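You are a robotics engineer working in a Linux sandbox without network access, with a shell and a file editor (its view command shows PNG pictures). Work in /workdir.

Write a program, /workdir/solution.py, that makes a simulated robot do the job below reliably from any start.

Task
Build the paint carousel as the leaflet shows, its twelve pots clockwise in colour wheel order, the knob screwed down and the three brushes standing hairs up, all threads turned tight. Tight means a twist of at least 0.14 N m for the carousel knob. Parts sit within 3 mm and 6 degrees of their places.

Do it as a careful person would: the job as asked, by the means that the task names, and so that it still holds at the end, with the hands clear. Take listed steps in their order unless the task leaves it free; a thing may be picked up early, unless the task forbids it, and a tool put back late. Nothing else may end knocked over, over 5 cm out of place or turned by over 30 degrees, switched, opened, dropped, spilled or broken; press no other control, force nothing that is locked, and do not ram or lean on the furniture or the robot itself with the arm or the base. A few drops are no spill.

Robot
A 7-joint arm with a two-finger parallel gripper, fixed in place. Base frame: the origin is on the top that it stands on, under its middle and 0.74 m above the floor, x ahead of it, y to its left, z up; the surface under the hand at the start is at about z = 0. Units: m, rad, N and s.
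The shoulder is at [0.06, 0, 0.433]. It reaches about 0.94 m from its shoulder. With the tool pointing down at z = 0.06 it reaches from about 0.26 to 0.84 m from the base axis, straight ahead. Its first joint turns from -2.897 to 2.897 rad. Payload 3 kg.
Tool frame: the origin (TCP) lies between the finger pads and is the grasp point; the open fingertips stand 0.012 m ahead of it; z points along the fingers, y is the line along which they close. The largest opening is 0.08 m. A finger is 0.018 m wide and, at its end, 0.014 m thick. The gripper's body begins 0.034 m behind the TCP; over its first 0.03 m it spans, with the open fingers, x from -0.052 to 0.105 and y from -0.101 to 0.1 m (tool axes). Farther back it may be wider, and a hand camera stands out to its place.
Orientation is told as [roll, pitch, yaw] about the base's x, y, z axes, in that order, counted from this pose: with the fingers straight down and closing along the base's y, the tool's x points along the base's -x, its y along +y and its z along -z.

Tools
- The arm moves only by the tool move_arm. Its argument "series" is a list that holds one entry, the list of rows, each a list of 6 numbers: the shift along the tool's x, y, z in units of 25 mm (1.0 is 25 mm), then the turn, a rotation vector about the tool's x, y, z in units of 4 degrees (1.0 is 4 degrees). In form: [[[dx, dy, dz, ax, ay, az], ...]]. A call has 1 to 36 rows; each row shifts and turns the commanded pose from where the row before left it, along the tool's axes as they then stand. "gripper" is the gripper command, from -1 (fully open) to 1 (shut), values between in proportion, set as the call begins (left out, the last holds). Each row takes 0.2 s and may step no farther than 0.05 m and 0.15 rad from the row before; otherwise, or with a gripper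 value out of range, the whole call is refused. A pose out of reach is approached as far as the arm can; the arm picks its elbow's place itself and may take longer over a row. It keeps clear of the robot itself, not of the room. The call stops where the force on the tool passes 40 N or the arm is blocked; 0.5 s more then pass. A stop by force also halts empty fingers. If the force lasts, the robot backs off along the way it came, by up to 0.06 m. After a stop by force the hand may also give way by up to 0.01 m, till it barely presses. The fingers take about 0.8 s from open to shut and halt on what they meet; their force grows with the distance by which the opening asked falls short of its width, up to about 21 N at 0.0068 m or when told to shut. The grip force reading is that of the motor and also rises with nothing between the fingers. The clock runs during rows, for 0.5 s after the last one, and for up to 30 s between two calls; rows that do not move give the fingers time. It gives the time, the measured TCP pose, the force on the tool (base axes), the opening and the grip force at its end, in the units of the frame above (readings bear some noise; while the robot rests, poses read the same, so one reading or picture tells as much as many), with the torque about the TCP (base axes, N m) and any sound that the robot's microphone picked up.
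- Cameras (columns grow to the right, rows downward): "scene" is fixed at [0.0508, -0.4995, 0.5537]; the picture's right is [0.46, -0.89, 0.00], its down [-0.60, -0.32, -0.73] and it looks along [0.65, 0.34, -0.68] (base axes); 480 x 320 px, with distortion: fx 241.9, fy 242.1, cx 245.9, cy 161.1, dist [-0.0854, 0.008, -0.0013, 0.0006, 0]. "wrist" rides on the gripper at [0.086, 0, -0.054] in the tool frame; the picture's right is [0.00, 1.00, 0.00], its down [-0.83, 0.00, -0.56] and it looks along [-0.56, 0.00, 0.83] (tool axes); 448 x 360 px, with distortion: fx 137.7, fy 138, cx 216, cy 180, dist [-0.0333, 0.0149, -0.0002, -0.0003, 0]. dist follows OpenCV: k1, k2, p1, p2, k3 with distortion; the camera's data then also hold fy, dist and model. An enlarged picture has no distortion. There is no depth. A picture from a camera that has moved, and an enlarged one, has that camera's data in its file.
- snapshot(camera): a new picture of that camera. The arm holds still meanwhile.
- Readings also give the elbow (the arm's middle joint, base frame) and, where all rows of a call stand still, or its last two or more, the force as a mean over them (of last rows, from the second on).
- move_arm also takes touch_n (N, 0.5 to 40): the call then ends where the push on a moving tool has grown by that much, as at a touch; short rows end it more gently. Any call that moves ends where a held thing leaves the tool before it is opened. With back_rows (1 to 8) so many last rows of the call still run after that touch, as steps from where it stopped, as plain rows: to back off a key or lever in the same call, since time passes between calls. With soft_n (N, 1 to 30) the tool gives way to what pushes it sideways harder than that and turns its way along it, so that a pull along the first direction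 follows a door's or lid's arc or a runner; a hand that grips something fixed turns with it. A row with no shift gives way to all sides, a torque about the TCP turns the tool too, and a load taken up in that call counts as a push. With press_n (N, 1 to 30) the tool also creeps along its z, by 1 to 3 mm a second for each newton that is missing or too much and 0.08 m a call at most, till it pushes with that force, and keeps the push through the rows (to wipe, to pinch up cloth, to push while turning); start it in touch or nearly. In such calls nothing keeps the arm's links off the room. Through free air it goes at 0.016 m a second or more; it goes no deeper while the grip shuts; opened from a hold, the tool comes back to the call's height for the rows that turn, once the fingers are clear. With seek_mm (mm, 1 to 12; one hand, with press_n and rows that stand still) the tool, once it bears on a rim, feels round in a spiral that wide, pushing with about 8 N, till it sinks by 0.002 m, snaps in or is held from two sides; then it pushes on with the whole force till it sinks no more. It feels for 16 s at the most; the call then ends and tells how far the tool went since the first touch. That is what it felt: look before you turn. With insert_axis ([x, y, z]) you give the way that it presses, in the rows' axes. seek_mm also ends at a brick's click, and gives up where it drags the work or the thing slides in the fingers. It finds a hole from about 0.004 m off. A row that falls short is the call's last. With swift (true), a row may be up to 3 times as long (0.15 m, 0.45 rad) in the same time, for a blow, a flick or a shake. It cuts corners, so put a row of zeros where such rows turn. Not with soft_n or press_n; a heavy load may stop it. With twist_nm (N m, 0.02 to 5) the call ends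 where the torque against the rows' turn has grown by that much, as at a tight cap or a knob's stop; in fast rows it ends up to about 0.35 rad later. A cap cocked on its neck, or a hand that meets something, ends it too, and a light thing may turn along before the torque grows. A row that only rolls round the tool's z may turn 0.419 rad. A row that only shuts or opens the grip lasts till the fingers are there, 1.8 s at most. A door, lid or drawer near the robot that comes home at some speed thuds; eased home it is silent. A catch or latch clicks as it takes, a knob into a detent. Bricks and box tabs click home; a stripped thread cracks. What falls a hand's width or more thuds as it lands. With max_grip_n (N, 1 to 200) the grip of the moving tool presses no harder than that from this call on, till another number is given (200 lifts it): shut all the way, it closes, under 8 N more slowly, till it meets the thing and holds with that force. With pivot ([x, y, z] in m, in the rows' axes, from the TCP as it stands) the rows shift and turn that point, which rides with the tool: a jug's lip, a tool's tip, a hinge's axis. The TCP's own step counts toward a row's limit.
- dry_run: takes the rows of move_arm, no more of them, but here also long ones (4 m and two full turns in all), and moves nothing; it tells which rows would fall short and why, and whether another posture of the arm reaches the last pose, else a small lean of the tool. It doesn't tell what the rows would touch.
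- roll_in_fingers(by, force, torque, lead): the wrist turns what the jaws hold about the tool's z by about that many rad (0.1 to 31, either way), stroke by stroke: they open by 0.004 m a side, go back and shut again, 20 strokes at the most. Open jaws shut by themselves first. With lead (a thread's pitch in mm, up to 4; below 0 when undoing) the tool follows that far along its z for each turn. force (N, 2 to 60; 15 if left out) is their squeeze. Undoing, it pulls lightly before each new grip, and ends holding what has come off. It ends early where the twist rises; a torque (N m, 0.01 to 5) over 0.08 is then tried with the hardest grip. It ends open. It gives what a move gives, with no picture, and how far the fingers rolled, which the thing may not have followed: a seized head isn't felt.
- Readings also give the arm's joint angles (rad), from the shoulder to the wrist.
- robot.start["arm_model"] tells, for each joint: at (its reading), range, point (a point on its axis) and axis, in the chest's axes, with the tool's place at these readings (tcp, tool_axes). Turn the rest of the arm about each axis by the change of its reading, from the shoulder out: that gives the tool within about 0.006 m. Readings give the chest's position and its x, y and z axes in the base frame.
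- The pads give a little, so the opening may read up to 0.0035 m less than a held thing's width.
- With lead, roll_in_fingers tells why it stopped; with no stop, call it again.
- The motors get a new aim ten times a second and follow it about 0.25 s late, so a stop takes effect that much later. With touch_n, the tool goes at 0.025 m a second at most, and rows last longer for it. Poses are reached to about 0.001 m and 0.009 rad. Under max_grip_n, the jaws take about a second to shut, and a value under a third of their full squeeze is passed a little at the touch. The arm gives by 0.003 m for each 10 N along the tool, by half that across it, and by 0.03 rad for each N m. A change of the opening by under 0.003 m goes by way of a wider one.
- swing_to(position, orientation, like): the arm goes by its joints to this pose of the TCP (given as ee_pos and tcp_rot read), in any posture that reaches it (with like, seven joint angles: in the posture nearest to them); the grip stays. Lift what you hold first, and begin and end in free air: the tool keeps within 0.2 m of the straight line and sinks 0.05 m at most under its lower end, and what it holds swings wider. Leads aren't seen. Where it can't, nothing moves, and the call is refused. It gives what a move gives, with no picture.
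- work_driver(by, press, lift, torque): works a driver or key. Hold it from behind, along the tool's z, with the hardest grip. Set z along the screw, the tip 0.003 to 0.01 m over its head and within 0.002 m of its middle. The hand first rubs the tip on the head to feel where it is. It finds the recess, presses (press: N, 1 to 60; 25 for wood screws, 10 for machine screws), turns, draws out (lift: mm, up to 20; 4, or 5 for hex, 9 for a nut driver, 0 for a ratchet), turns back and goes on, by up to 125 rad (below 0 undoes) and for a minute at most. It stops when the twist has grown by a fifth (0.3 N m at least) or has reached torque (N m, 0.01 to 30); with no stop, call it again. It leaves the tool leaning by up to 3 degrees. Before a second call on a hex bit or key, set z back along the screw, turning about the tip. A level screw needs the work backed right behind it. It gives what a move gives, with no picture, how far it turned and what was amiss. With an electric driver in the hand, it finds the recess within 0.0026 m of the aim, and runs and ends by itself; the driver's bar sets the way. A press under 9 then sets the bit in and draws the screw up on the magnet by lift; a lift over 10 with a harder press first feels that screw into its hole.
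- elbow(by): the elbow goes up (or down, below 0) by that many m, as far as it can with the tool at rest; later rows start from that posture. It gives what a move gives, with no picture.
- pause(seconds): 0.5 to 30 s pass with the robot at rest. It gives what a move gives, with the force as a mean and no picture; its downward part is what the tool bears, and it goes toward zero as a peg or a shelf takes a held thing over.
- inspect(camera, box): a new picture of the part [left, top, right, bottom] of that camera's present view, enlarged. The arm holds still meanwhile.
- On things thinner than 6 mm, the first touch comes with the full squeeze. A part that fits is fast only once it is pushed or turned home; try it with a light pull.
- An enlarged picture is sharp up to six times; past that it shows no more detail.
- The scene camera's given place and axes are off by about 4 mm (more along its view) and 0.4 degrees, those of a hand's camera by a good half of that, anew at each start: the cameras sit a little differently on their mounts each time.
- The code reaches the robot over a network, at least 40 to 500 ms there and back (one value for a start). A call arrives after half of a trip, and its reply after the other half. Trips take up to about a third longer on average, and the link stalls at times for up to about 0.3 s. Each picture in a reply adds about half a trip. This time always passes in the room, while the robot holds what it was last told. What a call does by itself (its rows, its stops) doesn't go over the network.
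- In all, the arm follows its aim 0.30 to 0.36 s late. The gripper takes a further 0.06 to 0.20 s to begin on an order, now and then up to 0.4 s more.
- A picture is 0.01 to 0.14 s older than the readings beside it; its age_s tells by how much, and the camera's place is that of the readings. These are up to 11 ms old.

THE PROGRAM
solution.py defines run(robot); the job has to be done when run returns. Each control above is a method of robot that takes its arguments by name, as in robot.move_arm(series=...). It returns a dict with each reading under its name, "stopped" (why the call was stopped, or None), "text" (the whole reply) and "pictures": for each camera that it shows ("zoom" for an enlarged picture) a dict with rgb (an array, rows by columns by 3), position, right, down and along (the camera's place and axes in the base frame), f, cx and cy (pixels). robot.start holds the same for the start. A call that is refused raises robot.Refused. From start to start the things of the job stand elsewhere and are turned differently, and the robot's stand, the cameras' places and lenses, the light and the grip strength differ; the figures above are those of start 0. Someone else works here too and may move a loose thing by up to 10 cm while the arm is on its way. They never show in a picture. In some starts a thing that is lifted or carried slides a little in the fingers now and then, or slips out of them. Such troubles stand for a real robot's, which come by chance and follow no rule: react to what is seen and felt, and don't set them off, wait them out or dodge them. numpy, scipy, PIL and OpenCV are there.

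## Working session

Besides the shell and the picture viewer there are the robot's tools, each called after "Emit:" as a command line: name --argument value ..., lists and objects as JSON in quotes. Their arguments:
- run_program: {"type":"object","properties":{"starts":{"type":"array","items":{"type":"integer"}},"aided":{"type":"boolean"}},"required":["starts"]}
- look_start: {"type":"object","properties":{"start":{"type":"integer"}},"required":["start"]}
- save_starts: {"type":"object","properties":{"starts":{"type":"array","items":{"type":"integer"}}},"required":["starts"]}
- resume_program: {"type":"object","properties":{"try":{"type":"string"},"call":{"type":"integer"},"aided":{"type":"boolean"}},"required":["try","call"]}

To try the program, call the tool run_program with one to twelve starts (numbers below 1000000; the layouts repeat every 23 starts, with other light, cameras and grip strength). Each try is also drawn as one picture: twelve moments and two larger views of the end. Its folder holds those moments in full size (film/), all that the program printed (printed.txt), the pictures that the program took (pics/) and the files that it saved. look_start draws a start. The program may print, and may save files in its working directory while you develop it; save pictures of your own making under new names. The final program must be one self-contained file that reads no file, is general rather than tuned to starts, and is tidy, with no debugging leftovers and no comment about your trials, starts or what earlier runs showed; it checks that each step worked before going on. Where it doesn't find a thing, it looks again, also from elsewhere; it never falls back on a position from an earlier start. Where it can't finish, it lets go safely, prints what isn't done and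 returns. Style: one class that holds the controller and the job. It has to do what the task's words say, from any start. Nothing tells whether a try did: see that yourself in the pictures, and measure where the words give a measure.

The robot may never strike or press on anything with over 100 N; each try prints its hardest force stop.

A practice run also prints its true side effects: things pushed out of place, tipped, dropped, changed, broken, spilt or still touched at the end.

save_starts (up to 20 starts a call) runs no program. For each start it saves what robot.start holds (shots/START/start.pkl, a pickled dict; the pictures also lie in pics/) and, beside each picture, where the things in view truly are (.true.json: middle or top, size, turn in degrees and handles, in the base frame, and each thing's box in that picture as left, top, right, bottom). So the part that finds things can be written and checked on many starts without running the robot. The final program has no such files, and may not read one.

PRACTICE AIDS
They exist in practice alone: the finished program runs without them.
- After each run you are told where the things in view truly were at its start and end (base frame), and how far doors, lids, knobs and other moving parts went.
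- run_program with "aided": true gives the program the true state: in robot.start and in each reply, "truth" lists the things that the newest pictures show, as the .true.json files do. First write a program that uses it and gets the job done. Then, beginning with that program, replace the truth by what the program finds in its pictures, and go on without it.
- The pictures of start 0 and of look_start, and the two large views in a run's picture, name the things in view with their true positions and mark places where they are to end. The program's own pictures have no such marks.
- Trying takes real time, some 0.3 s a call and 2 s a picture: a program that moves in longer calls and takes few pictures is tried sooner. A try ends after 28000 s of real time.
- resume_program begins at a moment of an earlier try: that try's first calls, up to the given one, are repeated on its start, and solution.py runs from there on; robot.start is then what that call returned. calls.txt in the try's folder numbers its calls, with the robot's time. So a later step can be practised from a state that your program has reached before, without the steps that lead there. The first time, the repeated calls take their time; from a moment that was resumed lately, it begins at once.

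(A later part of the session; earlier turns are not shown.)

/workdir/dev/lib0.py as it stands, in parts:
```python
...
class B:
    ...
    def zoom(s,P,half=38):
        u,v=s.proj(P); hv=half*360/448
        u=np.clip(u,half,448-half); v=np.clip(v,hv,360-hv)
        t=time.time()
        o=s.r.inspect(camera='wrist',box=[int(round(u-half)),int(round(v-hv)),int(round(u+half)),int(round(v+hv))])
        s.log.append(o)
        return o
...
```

Emit:
run_program --starts '[235,236,237,238,239,240,241,242,244,245,250,255]'

```text
start 235: the program ran to its end; ended at 1560 s after 797 calls; force stops 0; side effects: none; picture: runs/050_start235/film.png
truly, at the start (base frame, m): carousel foot middle [0.276, 0.271, 0.074], turned -3.0 degrees; bronze washer middle [0.247, 0.118, 0.014], turned 21.0 degrees; pot turntable middle [-0.039, 0.298, 0.024], turned -176.0 degrees; red paint pot middle [0.633, 0.329, 0.023], turned 64.0 degrees; coral paint pot middle [0.757, 0.424, 0.023], turned -17.0 degrees; orange paint pot middle [0.589, 0.185, 0.023], turned -67.0 degrees; amber paint pot middle [0.439, 0.421, 0.023], turned 34.0 degrees; yellow paint pot middle [0.403, 0.336, 0.023], turned -2.0 degrees; lime paint pot middle [0.706, 0.282, 0.023], turned -140.0 degrees; green paint pot middle [0.506, 0.232, 0.023], turned -65.0 degrees; teal paint pot middle [0.639, 0.594, 0.023], turned -58.0 degrees; blue paint pot middle [0.488, 0.588, 0.023], turned -57.0 degrees; indigo paint pot middle [0.395, 0.26, 0.023], turned -37.0 degrees; violet paint pot middle [0.56, 0.329, 0.023], turned -31.0 degrees; magenta paint pot middle [0.565, 0.261, 0.023], turned -103.0 degrees; spacer sleeve middle [0.268, 0.415, 0.01], turned 65.0 degrees
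truly, at the end (base frame, m): pot turntable middle [0.275, 0.271, 0.051], turned 126.0 degrees; red paint pot middle [0.316, 0.361, 0.054], turned 89.0 degrees; coral paint pot middle [0.358, 0.329, 0.054], turned 122.0 degrees; orange paint pot middle [0.375, 0.28, 0.054], turned -74.0 degrees; amber paint pot middle [0.366, 0.23, 0.054], turned 140.0 degrees; yellow paint pot middle [0.334, 0.189, 0.054], turned -18.0 degrees; lime paint pot middle [0.285, 0.171, 0.054], turned 143.0 degrees; green paint pot middle [0.233, 0.179, 0.054], turned 127.0 degrees; teal paint pot middle [0.194, 0.213, 0.054], turned 30.0 degrees; blue paint pot middle [0.176, 0.261, 0.054], turned 88.0 degrees; indigo paint pot middle [0.185, 0.311, 0.054], turned -13.0 degrees; violet paint pot middle [0.218, 0.352, 0.054], turned -20.0 degrees; magenta paint pot middle [0.266, 0.369, 0.054], turned -114.0 degrees; brush block middle [0.275, 0.271, 0.115], turned 117.0 degrees; stencil brush middle [0.294, 0.27, 0.176], turned 13.0 degrees; stencil brush middle [0.267, 0.288, 0.176], turned 85.0 degrees
The carousel is built; the knob took 0.28 N m.

start 236: the program ran to its end; ended at 1735 s after 743 calls; force stops 0; side effects: none; picture: runs/050_start236/film.png
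truly, at the start (base frame, m): carousel foot middle [0.521, 0.113, 0.074], turned -137.0 degrees; bronze washer middle [0.477, 0.247, 0.014], turned -113.0 degrees; pot turntable middle [0.758, 0.388, 0.024], turned 49.0 degrees; red paint pot middle [0.139, -0.187, 0.023], turned 69.0 degrees; coral paint pot middle [0.278, -0.117, 0.023], turned 23.0 degrees; orange paint pot middle [0.516, 0.359, 0.023], turned -39.0 degrees; amber paint pot middle [0.54, -0.244, 0.023], turned 53.0 degrees; yellow paint pot middle [0.39, -0.047, 0.023], turned 118.0 degrees; lime paint pot middle [0.28, 0.102, 0.023], turned -7.0 degrees; green paint pot middle [0.491, -0.206, 0.023], turned -75.0 degrees; teal paint pot middle [0.32, -0.328, 0.023], turned 170.0 degrees; blue paint pot middle [0.28, -0.022, 0.023], turned -82.0 degrees; indigo paint pot middle [0.461, -0.058, 0.023], turned 66.0 degrees; violet paint pot middle [0.375, 0.071, 0.023], turned -11.0 degrees; magenta paint pot middle [0.164, -0.042, 0.023], turned 69.0 degrees; spacer sleeve middle [0.675, 0.211, 0.01], turned -176.0 degrees
truly, at the end (base frame, m): pot turntable middle [0.521, 0.113, 0.051], turned 65.0 degrees; red paint pot middle [0.613, 0.07, 0.054], turned -172.0 degrees; coral paint pot middle [0.58, 0.031, 0.054], turned 9.0 degrees; orange paint pot middle [0.531, 0.014, 0.054], turned -52.0 degrees; amber paint pot middle [0.481, 0.022, 0.054], turned 115.0 degrees; yellow paint pot middle [0.439, 0.056, 0.054], turned -128.0 degrees; lime paint pot middle [0.423, 0.102, 0.054], turned 38.0 degrees; green paint pot middle [0.431, 0.155, 0.054], turned 100.0 degrees; teal paint pot middle [0.464, 0.195, 0.054], turned -70.0 degrees; blue paint pot middle [0.513, 0.213, 0.054], turned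 -6.0 degrees; indigo paint pot middle [0.564, 0.204, 0.054], turned 159.0 degrees; violet paint pot middle [0.604, 0.171, 0.054], turned 5.0 degrees; magenta paint pot middle [0.621, 0.121, 0.054], turned 131.0 degrees; brush block middle [0.521, 0.112, 0.115], turned 31.0 degrees; stencil brush middle [0.537, 0.122, 0.176], turned -68.0 degrees; stencil brush middle [0.522, 0.092, 0.176], turned -95.0 degrees
The carousel is built; the knob took 0.22 N m.

start 237: the program ran to its end; ended at 1692 s after 879 calls; force stops 0; side effects: none; picture: runs/050_start237/film.png
truly, at the start (base frame, m): carousel foot middle [0.543, 0.122, 0.074], turned -135.0 degrees; bronze washer middle [0.462, 0.354, 0.014], turned -150.0 degrees; pot turntable middle [0.753, 0.455, 0.024], turned 5.0 degrees; red paint pot middle [0.218, 0.026, 0.023], turned 144.0 degrees; coral paint pot middle [0.459, -0.172, 0.023], turned 126.0 degrees; orange paint pot middle [0.353, 0.208, 0.023], turned 149.0 degrees; amber paint pot middle [0.248, -0.261, 0.023], turned 41.0 degrees; yellow paint pot middle [0.454, 0.034, 0.023], turned 16.0 degrees; lime paint pot middle [0.29, 0.033, 0.023], turned 64.0 degrees; green paint pot middle [0.391, -0.015, 0.023], turned 50.0 degrees; teal paint pot middle [0.265, -0.042, 0.023], turned -147.0 degrees; blue paint pot middle [0.438, 0.188, 0.023], turned 108.0 degrees; indigo paint pot middle [0.219, -0.145, 0.023], turned 143.0 degrees; violet paint pot middle [0.595, 0.016, 0.023], turned -123.0 degrees; magenta paint pot middle [0.41, -0.327, 0.023], turned -103.0 degrees; spacer sleeve middle [0.565, 0.306, 0.01], turned -12.0 degrees
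truly, at the end (base frame, m): pot turntable middle [0.544, 0.122, 0.051], turned -43.0 degrees; red paint pot middle [0.574, 0.027, 0.054], turned 46.0 degrees; coral paint pot middle [0.522, 0.025, 0.054], turned 5.0 degrees; orange paint pot middle [0.477, 0.048, 0.054], turned 96.0 degrees; amber paint pot middle [0.449, 0.092, 0.054], turned 121.0 degrees; yellow paint pot middle [0.446, 0.144, 0.054], turned 2.0 degrees; lime paint pot middle [0.47, 0.191, 0.054], turned -158.0 degrees; green paint pot middle [0.514, 0.218, 0.054], turned -176.0 degrees; teal paint pot middle [0.566, 0.221, 0.054], turned 176.0 degrees; blue paint pot middle [0.612, 0.197, 0.054], turned 77.0 degrees; indigo paint pot middle [0.64, 0.153, 0.054], turned -174.0 degrees; violet paint pot middle [0.642, 0.1, 0.054], turned -140.0 degrees; magenta paint pot middle [0.617, 0.056, 0.054], turned 70.0 degrees; brush block middle [0.543, 0.122, 0.115], turned -77.0 degrees; stencil brush middle [0.557, 0.135, 0.176], turned -82.0 degrees; stencil brush middle [0.547, 0.104, 0.176], turned -80.0 degrees
Setback: the block slipped out of the fingers
Setback: the amber slipped out of the fingers
Setback: the teal slipped out of the fingers
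The carousel is built; the knob took 0.25 N m.

start 238: the program ran to its end; ended at 1470 s after 729 calls; force stops 0; side effects: none; picture: runs/050_start238/film.png
truly, at the start (base frame, m): carousel foot middle [0.362, 0.415, 0.074], turned 139.0 degrees; bronze washer middle [0.244, 0.588, 0.014], turned -66.0 degrees; pot turntable middle [0.214, 0.78, 0.024], turned -98.0 degrees; red paint pot middle [0.256, 0.146, 0.023], turned -176.0 degrees; coral paint pot middle [0.41, -0.011, 0.023], turned -57.0 degrees; orange paint pot middle [0.212, 0.261, 0.023], turned -157.0 degrees; amber paint pot middle [0.397, 0.078, 0.023], turned -46.0 degrees; yellow paint pot middle [0.185, 0.09, 0.023], turned 0.0 degrees; lime paint pot middle [0.362, 0.184, 0.023], turned 31.0 degrees; green paint pot middle [0.468, -0.085, 0.023], turned 149.0 degrees; teal paint pot middle [0.39, 0.265, 0.023], turned -30.0 degrees; blue paint pot middle [0.312, 0.034, 0.023], turned 152.0 degrees; indigo paint pot middle [0.451, 0.237, 0.023], turned -70.0 degrees; violet paint pot middle [0.154, 0.381, 0.023], turned 60.0 degrees; magenta paint pot middle [0.22, -0.055, 0.023], turned -104.0 degrees; spacer sleeve middle [0.212, 0.395, 0.01], turned -140.0 degrees
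truly, at the end (base frame, m): carousel foot middle [0.362, 0.415, 0.074], turned 139.0 degrees; pot turntable middle [0.362, 0.415, 0.051], turned 114.0 degrees; red paint pot middle [0.462, 0.405, 0.054], turned -152.0 degrees; coral paint pot middle [0.442, 0.357, 0.054], turned 38.0 degrees; orange paint pot middle [0.403, 0.324, 0.054], turned -179.0 degrees; amber paint pot middle [0.352, 0.315, 0.054], turned -42.0 degrees; yellow paint pot middle [0.303, 0.333, 0.054], turned 149.0 degrees; lime paint pot middle [0.27, 0.375, 0.054], turned 62.0 degrees; green paint pot middle [0.262, 0.425, 0.054], turned -158.0 degrees; teal paint pot middle [0.28, 0.474, 0.054], turned -110.0 degrees; blue paint pot middle [0.322, 0.507, 0.054], turned 174.0 degrees; indigo paint pot middle [0.372, 0.513, 0.054], turned -17.0 degrees; violet paint pot middle [0.42, 0.495, 0.054], turned 24.0 degrees; magenta paint pot middle [0.452, 0.456, 0.054], turned 36.0 degrees; spacer sleeve middle [0.362, 0.415, 0.085], turned -171.0 degrees; brush block middle [0.363, 0.415, 0.115], turned 137.0 degrees
Setback: the teal slipped out of the fingers
The carousel is built; the knob took 0.30 N m.

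start 239: the program ran to its end; ended at 1833 s after 975 calls; force stops 0; side effects: none; picture: runs/050_start239/film.png
truly, at the start (base frame, m): carousel foot middle [0.28, 0.348, 0.074], turned 0.0 degrees; bronze washer middle [0.172, 0.129, 0.014], turned -8.0 degrees; pot turntable middle [-0.045, 0.323, 0.024], turned -13.0 degrees; red paint pot middle [0.762, 0.295, 0.023], turned 45.0 degrees; coral paint pot middle [0.703, 0.508, 0.023], turned 84.0 degrees; orange paint pot middle [0.307, 0.461, 0.023], turned 28.0 degrees; amber paint pot middle [0.49, 0.265, 0.023], turned -121.0 degrees; yellow paint pot middle [0.395, 0.388, 0.023], turned 155.0 degrees; lime paint pot middle [0.801, 0.367, 0.023], turned 36.0 degrees; green paint pot middle [0.417, 0.315, 0.023], turned -91.0 degrees; teal paint pot middle [0.445, 0.115, 0.023], turned 142.0 degrees; blue paint pot middle [0.558, 0.605, 0.023], turned 105.0 degrees; indigo paint pot middle [0.488, 0.382, 0.023], turned -113.0 degrees; violet paint pot middle [0.595, 0.331, 0.023], turned -117.0 degrees; magenta paint pot middle [0.551, 0.39, 0.023], turned -81.0 degrees; spacer sleeve middle [0.208, 0.197, 0.01], turned 108.0 degrees
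truly, at the end (base frame, m): pot turntable middle [0.28, 0.349, 0.051], turned -68.0 degrees; red paint pot middle [0.294, 0.447, 0.054], turned 119.0 degrees; coral paint pot middle [0.342, 0.427, 0.054], turned -153.0 degrees; orange paint pot middle [0.372, 0.386, 0.054], turned 10.0 degrees; amber paint pot middle [0.379, 0.335, 0.054], turned -123.0 degrees; yellow paint pot middle [0.358, 0.288, 0.054], turned 118.0 degrees; lime paint pot middle [0.317, 0.257, 0.054], turned -167.0 degrees; green paint pot middle [0.266, 0.251, 0.054], turned -69.0 degrees; teal paint pot middle [0.219, 0.271, 0.054], turned 174.0 degrees; blue paint pot middle [0.188, 0.312, 0.054], turned -81.0 degrees; indigo paint pot middle [0.181, 0.364, 0.054], turned -50.0 degrees; violet paint pot middle [0.201, 0.412, 0.054], turned -89.0 degrees; magenta paint pot middle [0.243, 0.443, 0.054], turned 11.0 degrees; brush block middle [0.28, 0.349, 0.115], turned 16.0 degrees; stencil brush middle [0.276, 0.33, 0.176], turned 164.0 degrees; stencil brush middle [0.266, 0.362, 0.176], turned -140.0 degrees
Setback: the orange slipped out of the fingers
Setback: the red is not where it was
Setback: the magenta slipped out of the fingers
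The carousel is built; the knob took 0.24 N m.

start 240: the program ran to its end; ended at 1406 s after 730 calls; force stops 0; side effects: none; picture: runs/050_start240/film.png
truly, at the start (base frame, m): carousel foot middle [0.383, 0.489, 0.074], turned -12.0 degrees; bronze washer middle [0.237, 0.478, 0.014], turned -71.0 degrees; pot turntable middle [0.3, 0.784, 0.024], turned 20.0 degrees; red paint pot middle [0.21, 0.104, 0.023], turned -41.0 degrees; coral paint pot middle [0.321, -0.018, 0.023], turned -153.0 degrees; orange paint pot middle [0.149, 0.442, 0.023], turned -104.0 degrees; amber paint pot middle [0.62, 0.105, 0.023], turned -163.0 degrees; yellow paint pot middle [0.534, -0.052, 0.023], turned 116.0 degrees; lime paint pot middle [0.341, 0.074, 0.023], turned 94.0 degrees; green paint pot middle [0.354, 0.283, 0.023], turned -97.0 degrees; teal paint pot middle [0.404, 0.014, 0.023], turned 177.0 degrees; blue paint pot middle [0.542, 0.123, 0.023], turned -114.0 degrees; indigo paint pot middle [0.446, -0.048, 0.023], turned -98.0 degrees; violet paint pot middle [0.108, 0.382, 0.023], turned -138.0 degrees; magenta paint pot middle [0.428, 0.246, 0.023], turned 82.0 degrees; spacer sleeve middle [0.066, 0.502, 0.01], turned -168.0 degrees
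truly, at the end (base frame, m): pot turntable middle [0.384, 0.489, 0.051], turned -98.0 degrees; red paint pot middle [0.476, 0.526, 0.054], turned 142.0 degrees; coral paint pot middle [0.483, 0.474, 0.054], turned 93.0 degrees; orange paint pot middle [0.461, 0.427, 0.054], turned -73.0 degrees; amber paint pot middle [0.421, 0.397, 0.054], turned -88.0 degrees; yellow paint pot middle [0.369, 0.391, 0.054], turned -171.0 degrees; lime paint pot middle [0.323, 0.41, 0.054], turned 156.0 degrees; green paint pot middle [0.29, 0.452, 0.054], turned 99.0 degrees; teal paint pot middle [0.284, 0.504, 0.054], turned -75.0 degrees; blue paint pot middle [0.305, 0.551, 0.054], turned -46.0 degrees; indigo paint pot middle [0.347, 0.583, 0.054], turned 16.0 degrees; violet paint pot middle [0.399, 0.588, 0.054], turned 53.0 degrees; magenta paint pot middle [0.445, 0.568, 0.054], turned 55.0 degrees; brush block middle [0.383, 0.489, 0.115], turned 96.0 degrees; stencil brush middle [0.381, 0.509, 0.176], turned 30.0 degrees; stencil brush middle [0.368, 0.478, 0.176], turned 157.0 degrees
The carousel is built; the knob took 0.22 N m.

start 241: the program ran to its end; ended at 1598 s after 901 calls; force stops 0; side effects: none; picture: runs/050_start241/film.png
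truly, at the start (base frame, m): carousel foot middle [0.306, 0.413, 0.074], turned -87.0 degrees; bronze washer middle [0.195, 0.544, 0.014], turned -100.0 degrees; pot turntable middle [0.229, 0.774, 0.024], turned -150.0 degrees; red paint pot middle [0.648, 0.187, 0.023], turned 105.0 degrees; coral paint pot middle [0.578, 0.122, 0.023], turned -81.0 degrees; orange paint pot middle [0.248, 0.282, 0.023], turned -43.0 degrees; amber paint pot middle [0.422, 0.287, 0.023], turned 172.0 degrees; yellow paint pot middle [0.297, 0.01, 0.023], turned 123.0 degrees; lime paint pot middle [0.314, 0.2, 0.023], turned 43.0 degrees; green paint pot middle [0.173, 0.027, 0.023], turned -87.0 degrees; teal paint pot middle [0.35, 0.081, 0.023], turned -63.0 degrees; blue paint pot middle [0.077, 0.339, 0.023], turned 86.0 degrees; indigo paint pot middle [0.398, -0.043, 0.023], turned -16.0 degrees; violet paint pot middle [0.481, -0.075, 0.023], turned 61.0 degrees; magenta paint pot middle [0.238, -0.084, 0.023], turned -115.0 degrees; spacer sleeve middle [0.181, 0.441, 0.01], turned -116.0 degrees
truly, at the end (base frame, m): pot turntable middle [0.306, 0.413, 0.051], turned 67.0 degrees; red paint pot middle [0.396, 0.374, 0.054], turned 133.0 degrees; coral paint pot middle [0.365, 0.334, 0.054], turned 27.0 degrees; orange paint pot middle [0.318, 0.315, 0.054], turned -64.0 degrees; amber paint pot middle [0.267, 0.322, 0.054], turned -141.0 degrees; yellow paint pot middle [0.224, 0.353, 0.054], turned -41.0 degrees; lime paint pot middle [0.205, 0.402, 0.054], turned 75.0 degrees; green paint pot middle [0.213, 0.453, 0.054], turned 4.0 degrees; teal paint pot middle [0.245, 0.493, 0.054], turned -6.0 degrees; blue paint pot middle [0.294, 0.514, 0.054], turned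 65.0 degrees; indigo paint pot middle [0.345, 0.505, 0.054], turned 53.0 degrees; violet paint pot middle [0.385, 0.474, 0.054], turned 112.0 degrees; magenta paint pot middle [0.404, 0.426, 0.054], turned 10.0 degrees; brush block middle [0.306, 0.413, 0.115], turned 61.0 degrees; stencil brush middle [0.315, 0.429, 0.176], turned -25.0 degrees; stencil brush middle [0.315, 0.397, 0.176], turned -63.0 degrees
Setback: the green is not where it was
Setback: the blue slipped out of the fingers
The carousel is built; the knob took 0.20 N m.

start 242: the program ran to its end; ended at 1454 s after 769 calls; force stops 0; side effects: none; picture: runs/050_start242/film.png
truly, at the start (base frame, m): carousel foot middle [0.512, 0.004, 0.074], turned 22.0 degrees; bronze washer middle [0.457, 0.195, 0.014], turned -115.0 degrees; pot turntable middle [0.626, 0.352, 0.024], turned -103.0 degrees; red paint pot middle [0.495, -0.385, 0.023], turned 119.0 degrees; coral paint pot middle [0.153, -0.366, 0.023], turned -116.0 degrees; orange paint pot middle [0.191, -0.065, 0.023], turned 58.0 degrees; amber paint pot middle [0.322, -0.072, 0.023], turned 96.0 degrees; yellow paint pot middle [0.268, -0.243, 0.023], turned -170.0 degrees; lime paint pot middle [0.435, -0.176, 0.023], turned -91.0 degrees; green paint pot middle [0.145, -0.252, 0.023], turned -57.0 degrees; teal paint pot middle [0.343, -0.507, 0.023], turned 111.0 degrees; blue paint pot middle [0.301, 0.051, 0.023], turned -166.0 degrees; indigo paint pot middle [0.308, -0.158, 0.023], turned -25.0 degrees; magenta paint pot middle [0.395, -0.382, 0.023], turned -56.0 degrees; spacer sleeve middle [0.364, -0.125, 0.01], turned 129.0 degrees; brush block middle [0.256, -0.103, 0.02], turned -133.0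 degrees
truly, at the end (base frame, m): pot turntable middle [0.512, 0.003, 0.051], turned -123.0 degrees; red paint pot middle [0.458, -0.081, 0.054], turned 112.0 degrees; coral paint pot middle [0.422, -0.043, 0.054], turned -69.0 degrees; orange paint pot middle [0.411, 0.008, 0.054], turned -75.0 degrees; amber paint pot middle [0.427, 0.058, 0.054], turned 6.0 degrees; yellow paint pot middle [0.467, 0.092, 0.054], turned 140.0 degrees; lime paint pot middle [0.517, 0.104, 0.054], turned -163.0 degrees; green paint pot middle [0.565, 0.086, 0.054], turned 35.0 degrees; teal paint pot middle [0.6, 0.049, 0.054], turned 132.0 degrees; blue paint pot middle [0.611, -0.001, 0.054], turned 160.0 degrees; indigo paint pot middle [0.595, -0.05, 0.054], turned -38.0 degrees; violet paint pot middle [0.557, -0.085, 0.054], turned -149.0 degrees; magenta paint pot middle [0.507, -0.098, 0.054], turned -74.0 degrees; brush block middle [0.512, 0.004, 0.115], turned -98.0 degrees; stencil brush middle [0.53, 0.011, 0.176], turned -37.0 degrees; stencil brush middle [0.509, -0.016, 0.176], turned -110.0 degrees
Setback: the turntable is not where it was
The carousel is built; the knob took 0.21 N m.

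start 244: the program ran to its end; ended at 1580 s after 773 calls; force stops 0; side effects: none; picture: runs/050_start244/film.png
truly, at the start (base frame, m): carousel foot middle [0.543, 0.051, 0.074], turned -135.0 degrees; bronze washer middle [0.487, 0.239, 0.014], turned -125.0 degrees; pot turntable middle [0.782, 0.327, 0.024], turned -136.0 degrees; red paint pot middle [0.542, -0.332, 0.023], turned -27.0 degrees; coral paint pot middle [0.235, -0.371, 0.023], turned -90.0 degrees; orange paint pot middle [0.39, 0.248, 0.023], turned -112.0 degrees; amber paint pot middle [0.306, 0.148, 0.023], turned 114.0 degrees; yellow paint pot middle [0.245, -0.173, 0.023], turned 151.0 degrees; lime paint pot middle [0.315, -0.116, 0.023], turned -135.0 degrees; green paint pot middle [0.131, -0.311, 0.023], turned -14.0 degrees; teal paint pot middle [0.345, -0.191, 0.023], turned -73.0 degrees; blue paint pot middle [0.422, -0.014, 0.023], turned 94.0 degrees; indigo paint pot middle [0.418, -0.165, 0.023], turned -3.0 degrees; violet paint pot middle [0.209, -0.293, 0.023], turned 95.0 degrees; magenta paint pot middle [0.454, -0.093, 0.023], turned 100.0 degrees; spacer sleeve middle [0.653, 0.089, 0.01], turned -57.0 degrees
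truly, at the end (base frame, m): pot turntable middle [0.544, 0.05, 0.051], turned -116.0 degrees; red paint pot middle [0.634, 0.006, 0.054], turned 51.0 degrees; coral paint pot middle [0.599, -0.033, 0.054], turned 53.0 degrees; orange paint pot middle [0.55, -0.05, 0.054], turned -130.0 degrees; amber paint pot middle [0.499, -0.04, 0.054], turned 79.0 degrees; yellow paint pot middle [0.46, -0.006, 0.054], turned 22.0 degrees; lime paint pot middle [0.444, 0.042, 0.054], turned -70.0 degrees; green paint pot middle [0.454, 0.094, 0.054], turned 113.0 degrees; teal paint pot middle [0.489, 0.133, 0.054], turned 20.0 degrees; blue paint pot middle [0.537, 0.149, 0.054], turned 132.0 degrees; indigo paint pot middle [0.588, 0.139, 0.054], turned 47.0 degrees; violet paint pot middle [0.627, 0.106, 0.054], turned -169.0 degrees; magenta paint pot middle [0.644, 0.056, 0.054], turned 129.0 degrees; brush block middle [0.543, 0.05, 0.115], turned -123.0 degrees; stencil brush middle [0.563, 0.05, 0.176], turned -22.0 degrees; stencil brush middle [0.533, 0.035, 0.176], turned -128.0 degrees
The carousel is built; the knob took 0.25 N m.

start 245: the program ran to its end; ended at 1473 s after 752 calls; force stops 0; side effects: none; picture: runs/050_start245/film.png
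truly, at the start (base frame, m): carousel foot middle [0.35, 0.389, 0.074], turned 13.0 degrees; pot turntable middle [0.246, 0.754, 0.024], turned -52.0 degrees; red paint pot middle [0.336, 0.123, 0.023], turned -6.0 degrees; coral paint pot middle [0.546, 0.074, 0.023], turned 176.0 degrees; orange paint pot middle [0.186, -0.08, 0.023], turned 148.0 degrees; amber paint pot middle [0.282, 0.052, 0.023], turned 172.0 degrees; yellow paint pot middle [0.62, 0.056, 0.023], turned 45.0 degrees; lime paint pot middle [0.335, -0.026, 0.023], turned 124.0 degrees; green paint pot middle [0.279, 0.153, 0.023], turned 31.0 degrees; teal paint pot middle [0.198, 0.113, 0.023], turned 31.0 degrees; blue paint pot middle [0.194, 0.241, 0.023], turned -172.0 degrees; indigo paint pot middle [0.267, -0.078, 0.023], turned 20.0 degrees; violet paint pot middle [0.253, 0.244, 0.023], turned 6.0 degrees; magenta paint pot middle [0.455, 0.234, 0.023], turned -85.0 degrees; spacer sleeve middle [0.355, 0.246, 0.01], turned 167.0 degrees; stencil brush middle [0.473, 0.108, 0.08], turned -90.0 degrees
truly, at the end (base frame, m): pot turntable middle [0.35, 0.388, 0.051], turned 168.0 degrees; red paint pot middle [0.448, 0.366, 0.054], turned 11.0 degrees; coral paint pot middle [0.425, 0.321, 0.054], turned 64.0 degrees; orange paint pot middle [0.381, 0.292, 0.054], turned 161.0 degrees; amber paint pot middle [0.33, 0.29, 0.054], turned -102.0 degrees; yellow paint pot middle [0.285, 0.314, 0.054], turned 55.0 degrees; lime paint pot middle [0.254, 0.358, 0.054], turned -77.0 degrees; green paint pot middle [0.254, 0.409, 0.054], turned 62.0 degrees; teal paint pot middle [0.277, 0.454, 0.054], turned 89.0 degrees; blue paint pot middle [0.321, 0.483, 0.054], turned -133.0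 degrees; indigo paint pot middle [0.372, 0.485, 0.054], turned 96.0 degrees; violet paint pot middle [0.417, 0.462, 0.054], turned -49.0 degrees; magenta paint pot middle [0.446, 0.419, 0.054], turned 73.0 degrees; brush block middle [0.35, 0.388, 0.115], turned 131.0 degrees; stencil brush middle [0.37, 0.391, 0.176], turned -24.0 degrees; stencil brush middle [0.344, 0.369, 0.176], turned -114.0 degrees
Setback: the amber is not where it was
The carousel is built; the knob took 0.21 N m.

start 250: the program ran to its end; ended at 1437 s after 811 calls; force stops 0; side effects: none; picture: runs/050_start250/film.png
truly, at the start (base frame, m): carousel foot middle [0.278, 0.377, 0.074], turned 8.0 degrees; bronze washer middle [0.173, 0.166, 0.014], turned -5.0 degrees; pot turntable middle [-0.095, 0.326, 0.024], turned -91.0 degrees; red paint pot middle [0.678, 0.418, 0.023], turned 176.0 degrees; coral paint pot middle [0.401, 0.335, 0.023], turned 146.0 degrees; orange paint pot middle [0.476, 0.184, 0.023], turned -172.0 degrees; amber paint pot middle [0.516, 0.349, 0.023], turned 92.0 degrees; yellow paint pot middle [0.673, 0.332, 0.023], turned 46.0 degrees; lime paint pot middle [0.385, 0.18, 0.023], turned 79.0 degrees; green paint pot middle [0.734, 0.372, 0.023], turned 82.0 degrees; teal paint pot middle [0.808, 0.276, 0.023], turned 175.0 degrees; blue paint pot middle [0.317, 0.208, 0.023], turned 178.0 degrees; indigo paint pot middle [0.644, 0.139, 0.023], turned 71.0 degrees; violet paint pot middle [0.421, 0.249, 0.023], turned -108.0 degrees; magenta paint pot middle [0.598, 0.538, 0.023], turned -133.0 degrees; spacer sleeve middle [0.342, 0.26, 0.01], turned 165.0 degrees
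truly, at the end (base frame, m): pot turntable middle [0.278, 0.377, 0.051], turned -99.0 degrees; red paint pot middle [0.242, 0.47, 0.054], turned -73.0 degrees; coral paint pot middle [0.292, 0.475, 0.054], turned -123.0 degrees; orange paint pot middle [0.34, 0.456, 0.054], turned -74.0 degrees; amber paint pot middle [0.37, 0.414, 0.054], turned 154.0 degrees; yellow paint pot middle [0.376, 0.362, 0.054], turned 96.0 degrees; lime paint pot middle [0.356, 0.315, 0.054], turned 76.0 degrees; green paint pot middle [0.315, 0.284, 0.054], turned 120.0 degrees; teal paint pot middle [0.263, 0.277, 0.054], turned -136.0 degrees; blue paint pot middle [0.215, 0.299, 0.054], turned 31.0 degrees; indigo paint pot middle [0.186, 0.34, 0.054], turned 53.0 degrees; violet paint pot middle [0.18, 0.391, 0.054], turned -88.0 degrees; magenta paint pot middle [0.2, 0.439, 0.054], turned -90.0 degrees; brush block middle [0.279, 0.377, 0.115], turned -33.0 degrees; stencil brush middle [0.295, 0.365, 0.176], turned 179.0 degrees; stencil brush middle [0.28, 0.396, 0.176], turned -128.0 degrees
Setback: the coral slipped out of the fingers
Setback: the amber slipped out of the fingers
Setback: the indigo is not where it was
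The carousel is built; the knob took 0.22 N m.

start 255: the program ran to its end; ended at 1621 s after 741 calls; force stops 0; side effects: none; picture: runs/050_start255/film.png
truly, at the start (base frame, m): carousel foot middle [0.4, 0.297, 0.074], turned -107.0 degrees; bronze washer middle [0.196, 0.144, 0.014], turned -11.0 degrees; pot turntable middle [-0.092, 0.32, 0.024], turned 11.0 degrees; red paint pot middle [0.544, 0.561, 0.023], turned 26.0 degrees; coral paint pot middle [0.71, 0.367, 0.023], turned -25.0 degrees; orange paint pot middle [0.619, 0.375, 0.023], turned 82.0 degrees; amber paint pot middle [0.422, 0.442, 0.023], turned 84.0 degrees; yellow paint pot middle [0.385, 0.075, 0.023], turned -65.0 degrees; lime paint pot middle [0.492, 0.165, 0.023], turned 34.0 degrees; green paint pot middle [0.798, 0.355, 0.023], turned -35.0 degrees; teal paint pot middle [0.618, 0.095, 0.023], turned 9.0 degrees; blue paint pot middle [0.358, 0.141, 0.023], turned -145.0 degrees; indigo paint pot middle [0.62, 0.608, 0.023], turned 78.0 degrees; violet paint pot middle [0.783, 0.263, 0.023], turned 57.0 degrees; magenta paint pot middle [0.557, 0.295, 0.023], turned -69.0 degrees; spacer sleeve middle [0.253, 0.403, 0.01], turned 39.0 degrees
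truly, at the end (base frame, m): pot turntable middle [0.399, 0.297, 0.051], turned -52.0 degrees; red paint pot middle [0.436, 0.391, 0.054], turned 66.0 degrees; coral paint pot middle [0.477, 0.359, 0.054], turned -13.0 degrees; orange paint pot middle [0.497, 0.313, 0.054], turned 105.0 degrees; amber paint pot middle [0.492, 0.261, 0.054], turned 50.0 degrees; yellow paint pot middle [0.461, 0.22, 0.054], turned -63.0 degrees; lime paint pot middle [0.414, 0.199, 0.054], turned 107.0 degrees; green paint pot middle [0.362, 0.204, 0.054], turned 148.0 degrees; teal paint pot middle [0.322, 0.234, 0.054], turned -4.0 degrees; blue paint pot middle [0.299, 0.282, 0.054], turned 56.0 degrees; indigo paint pot middle [0.305, 0.334, 0.054], turned 125.0 degrees; violet paint pot middle [0.336, 0.377, 0.054], turned 61.0 degrees; magenta paint pot middle [0.384, 0.397, 0.054], turned -94.0 degrees; brush block middle [0.4, 0.298, 0.115], turned 96.0 degrees; stencil brush middle [0.385, 0.286, 0.176], turned -20.0 degrees; stencil brush middle [0.398, 0.317, 0.176], turned 152.0 degrees
Setback: the blue slipped out of the fingers
The carousel is built; the knob took 0.30 N m.
```

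```bash
cd /workdir; cmp solution.py dev/final_candidate_0740.py && cmp solution.py runs/050_start235/solution.py && echo same; ls runs/050_start235 runs/050_start235/film; ls runs/050_start235/pics | tail -8; tail -12 runs/050_start235/calls.txt | cut -c1-200; python -c "
import cv2;print(cv2.imread('runs/050_start235/film.png').shape)"
```

```text
same
runs/050_start235:
calls.txt
film
film.png
pics
printed.txt
solution.py

runs/050_start235/film:
00_0s.png
01_50s.png
02_91s.png
03_153s.png
04_219s.png
05_347s.png
06_477s.png
07_697s.png
08_821s.png
09_1014s.png
10_1234s.png
11_1560s.png
843_zoom.json
843_zoom.png
851_zoom.json
851_zoom.png
854_zoom.json
854_zoom.png
858_zoom.json
858_zoom.png
786 1544.3 s move_arm
787 1546.2 s move_arm
788 1548.7 s move_arm
789 1548.9 s inspect
790 1551.3 s move_arm
791 1552.6 s move_arm
792 1552.8 s inspect
793 1554.7 s move_arm
794 1556.4 s swing_to
795 1557.6 s pause
796 1557.9 s inspect
797 1559.5 s move_arm
(1000, 1280, 3)
```

View /workdir/runs/050_start238/film.png

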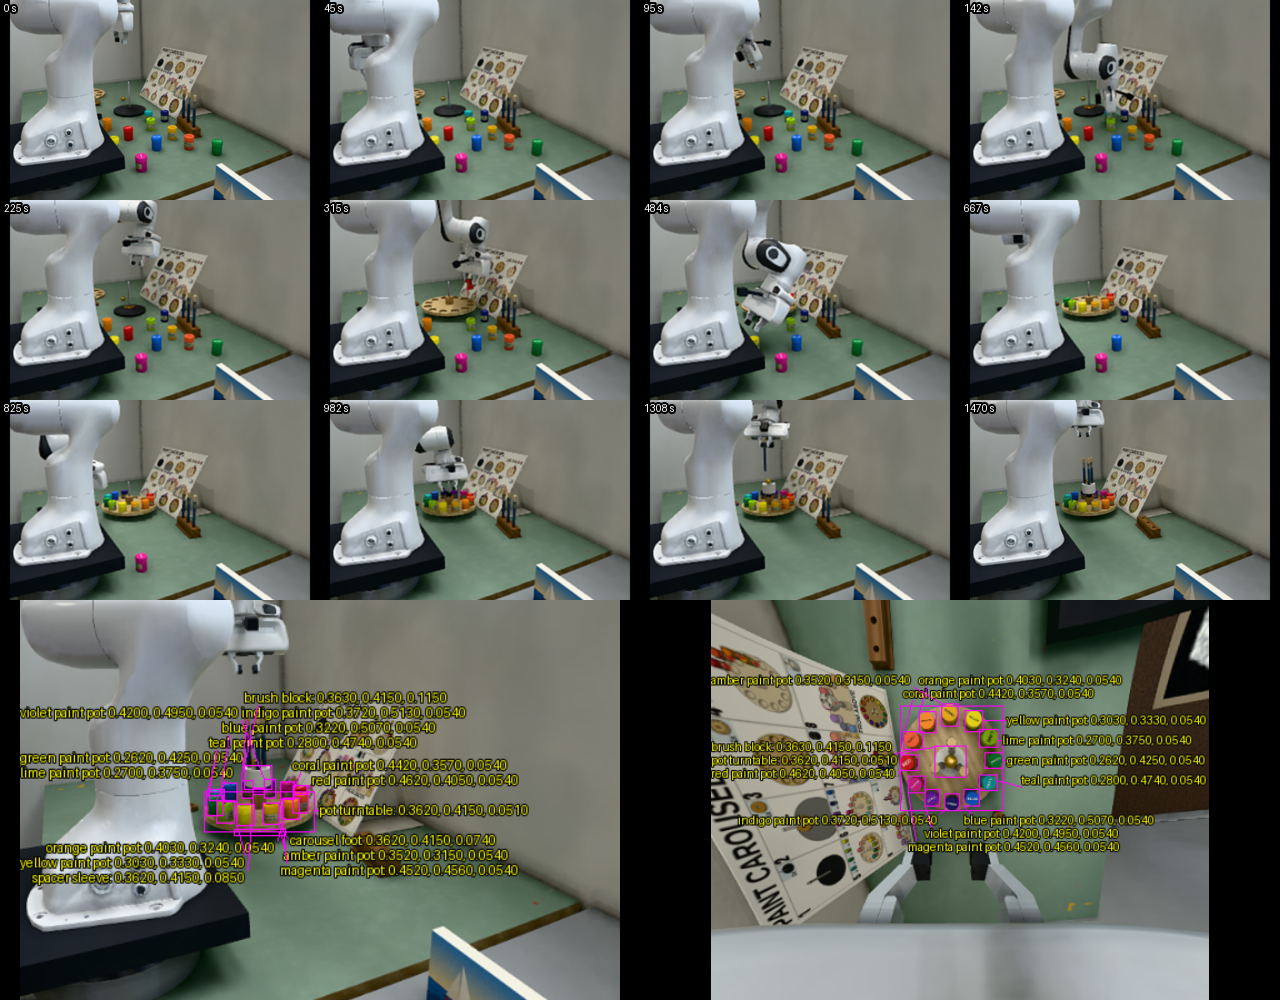

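```bash
cd /workdir/dev; python - <<'E'
import glob,cv2,numpy as np
runs=sorted(glob.glob('/workdir/runs/050_start*'))
def key(f): return int(f.split('/')[-1].split('_')[0])
def lab(im,t): cv2.putText(im,t,(4,18),0,.6,(0,255,255),2); return im
top=[];side=[]
for r in runs:
    z=sorted(glob.glob(r+'/pics/*zoom.png'),key=key)
    top.append(lab(cv2.resize(cv2.imread(z[-1]),(336,270)),r[-3:]))
    s=cv2.imread(sorted(glob.glob(r+'/film/11_*'))[0]); side.append(lab(cv2.resize(s,(480,320)),r[-3:]))
cv2.imwrite('/workdir/view/top.png',np.vstack([np.hstack(top[i:i+4]) for i in (0,4,8)]))
cv2.imwrite('/workdir/view/side.png',np.vstack([np.hstack(side[i:i+3]) for i in (0,3,6,9)]))
E
cat > /tmp/chk.py <<'E'
import numpy as np
D={235:((.275,.271),[(.316,.361),(.358,.329),(.375,.28),(.366,.23),(.334,.189),(.285,.171),(.233,.179),(.194,.213),(.176,.261),(.185,.311),(.218,.352),(.266,.369)],[(.294,.27),(.267,.288)]),
236:((.521,.113),[(.613,.07),(.58,.031),(.531,.014),(.481,.022),(.439,.056),(.423,.102),(.431,.155),(.464,.195),(.513,.213),(.564,.204),(.604,.171),(.621,.121)],[(.537,.122),(.522,.092)]),
237:((.544,.122),[(.574,.027),(.522,.025),(.477,.048),(.449,.092),(.446,.144),(.47,.191),(.514,.218),(.566,.221),(.612,.197),(.64,.153),(.642,.1),(.617,.056)],[(.557,.135),(.547,.104)]),
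238:((.362,.415),[(.462,.405),(.442,.357),(.403,.324),(.352,.315),(.303,.333),(.27,.375),(.262,.425),(.28,.474),(.322,.507),(.372,.513),(.42,.495),(.452,.456)],[]),
239:((.28,.349),[(.294,.447),(.342,.427),(.372,.386),(.379,.335),(.358,.288),(.317,.257),(.266,.251),(.219,.271),(.188,.312),(.181,.364),(.201,.412),(.243,.443)],[(.276,.33),(.266,.362)]),
240:((.384,.489),[(.476,.526),(.483,.474),(.461,.427),(.421,.397),(.369,.391),(.323,.41),(.29,.452),(.284,.504),(.305,.551),(.347,.583),(.399,.588),(.445,.568)],[(.381,.509),(.368,.478)]),
241:((.306,.413),[(.396,.374),(.365,.334),(.318,.315),(.267,.322),(.224,.353),(.205,.402),(.213,.453),(.245,.493),(.294,.514),(.345,.505),(.385,.474),(.404,.426)],[(.315,.429),(.315,.397)]),
242:((.512,.003),[(.458,-.081),(.422,-.043),(.411,.008),(.427,.058),(.467,.092),(.517,.104),(.565,.086),(.6,.049),(.611,-.001),(.595,-.05),(.557,-.085),(.507,-.098)],[(.53,.011),(.509,-.016)]),
244:((.544,.05),[(.634,.006),(.599,-.033),(.55,-.05),(.499,-.04),(.46,-.006),(.444,.042),(.454,.094),(.489,.133),(.537,.149),(.588,.139),(.627,.106),(.644,.056)],[(.563,.05),(.533,.035)]),
245:((.35,.388),[(.448,.366),(.425,.321),(.381,.292),(.33,.29),(.285,.314),(.254,.358),(.254,.409),(.277,.454),(.321,.483),(.372,.485),(.417,.462),(.446,.419)],[(.37,.391),(.344,.369)]),
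250:((.278,.377),[(.242,.47),(.292,.475),(.34,.456),(.37,.414),(.376,.362),(.356,.315),(.315,.284),(.263,.277),(.215,.299),(.186,.34),(.18,.391),(.2,.439)],[(.295,.365),(.28,.396)]),
255:((.399,.297),[(.436,.391),(.477,.359),(.497,.313),(.492,.261),(.461,.22),(.414,.199),(.362,.204),(.322,.234),(.299,.282),(.305,.334),(.336,.377),(.384,.397)],[(.385,.286),(.398,.317)])}
for s,(c,p,b) in D.items():
    z=(np.array(p)-c)@[1,1j]; st=np.exp(-1j*np.arange(12)*np.pi/6); a=np.angle((z/st).sum())
    print(s,'worst pot off its clockwise place %.1f mm'%(1e3*abs(z-.1*st*np.exp(1j*a)).max()),'brush ring error',[round(1e3*(np.hypot(*np.subtract(q,c))-.0195),1).item() for q in b])
E
python /tmp/chk.py
```

```text
235 worst pot off its clockwise place 1.8 mm brush ring error [-0.5, -0.7]
236 worst pot off its clockwise place 2.5 mm brush ring error [-1.1, 1.5]
237 worst pot off its clockwise place 1.7 mm brush ring error [-1.1, -1.3]
238 worst pot off its clockwise place 1.5 mm brush ring error []
239 worst pot off its clockwise place 1.2 mm brush ring error [-0.1, -0.4]
240 worst pot off its clockwise place 1.4 mm brush ring error [0.7, -0.1]
241 worst pot off its clockwise place 2.0 mm brush ring error [-1.1, -1.1]
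242 worst pot off its clockwise place 1.6 mm brush ring error [0.2, -0.3]
244 worst pot off its clockwise place 1.4 mm brush ring error [-0.5, -0.9]
245 worst pot off its clockwise place 2.2 mm brush ring error [0.7, 0.4]
250 worst pot off its clockwise place 1.1 mm brush ring error [1.3, -0.4]
255 worst pot off its clockwise place 2.0 mm brush ring error [-1.7, 0.5]
```

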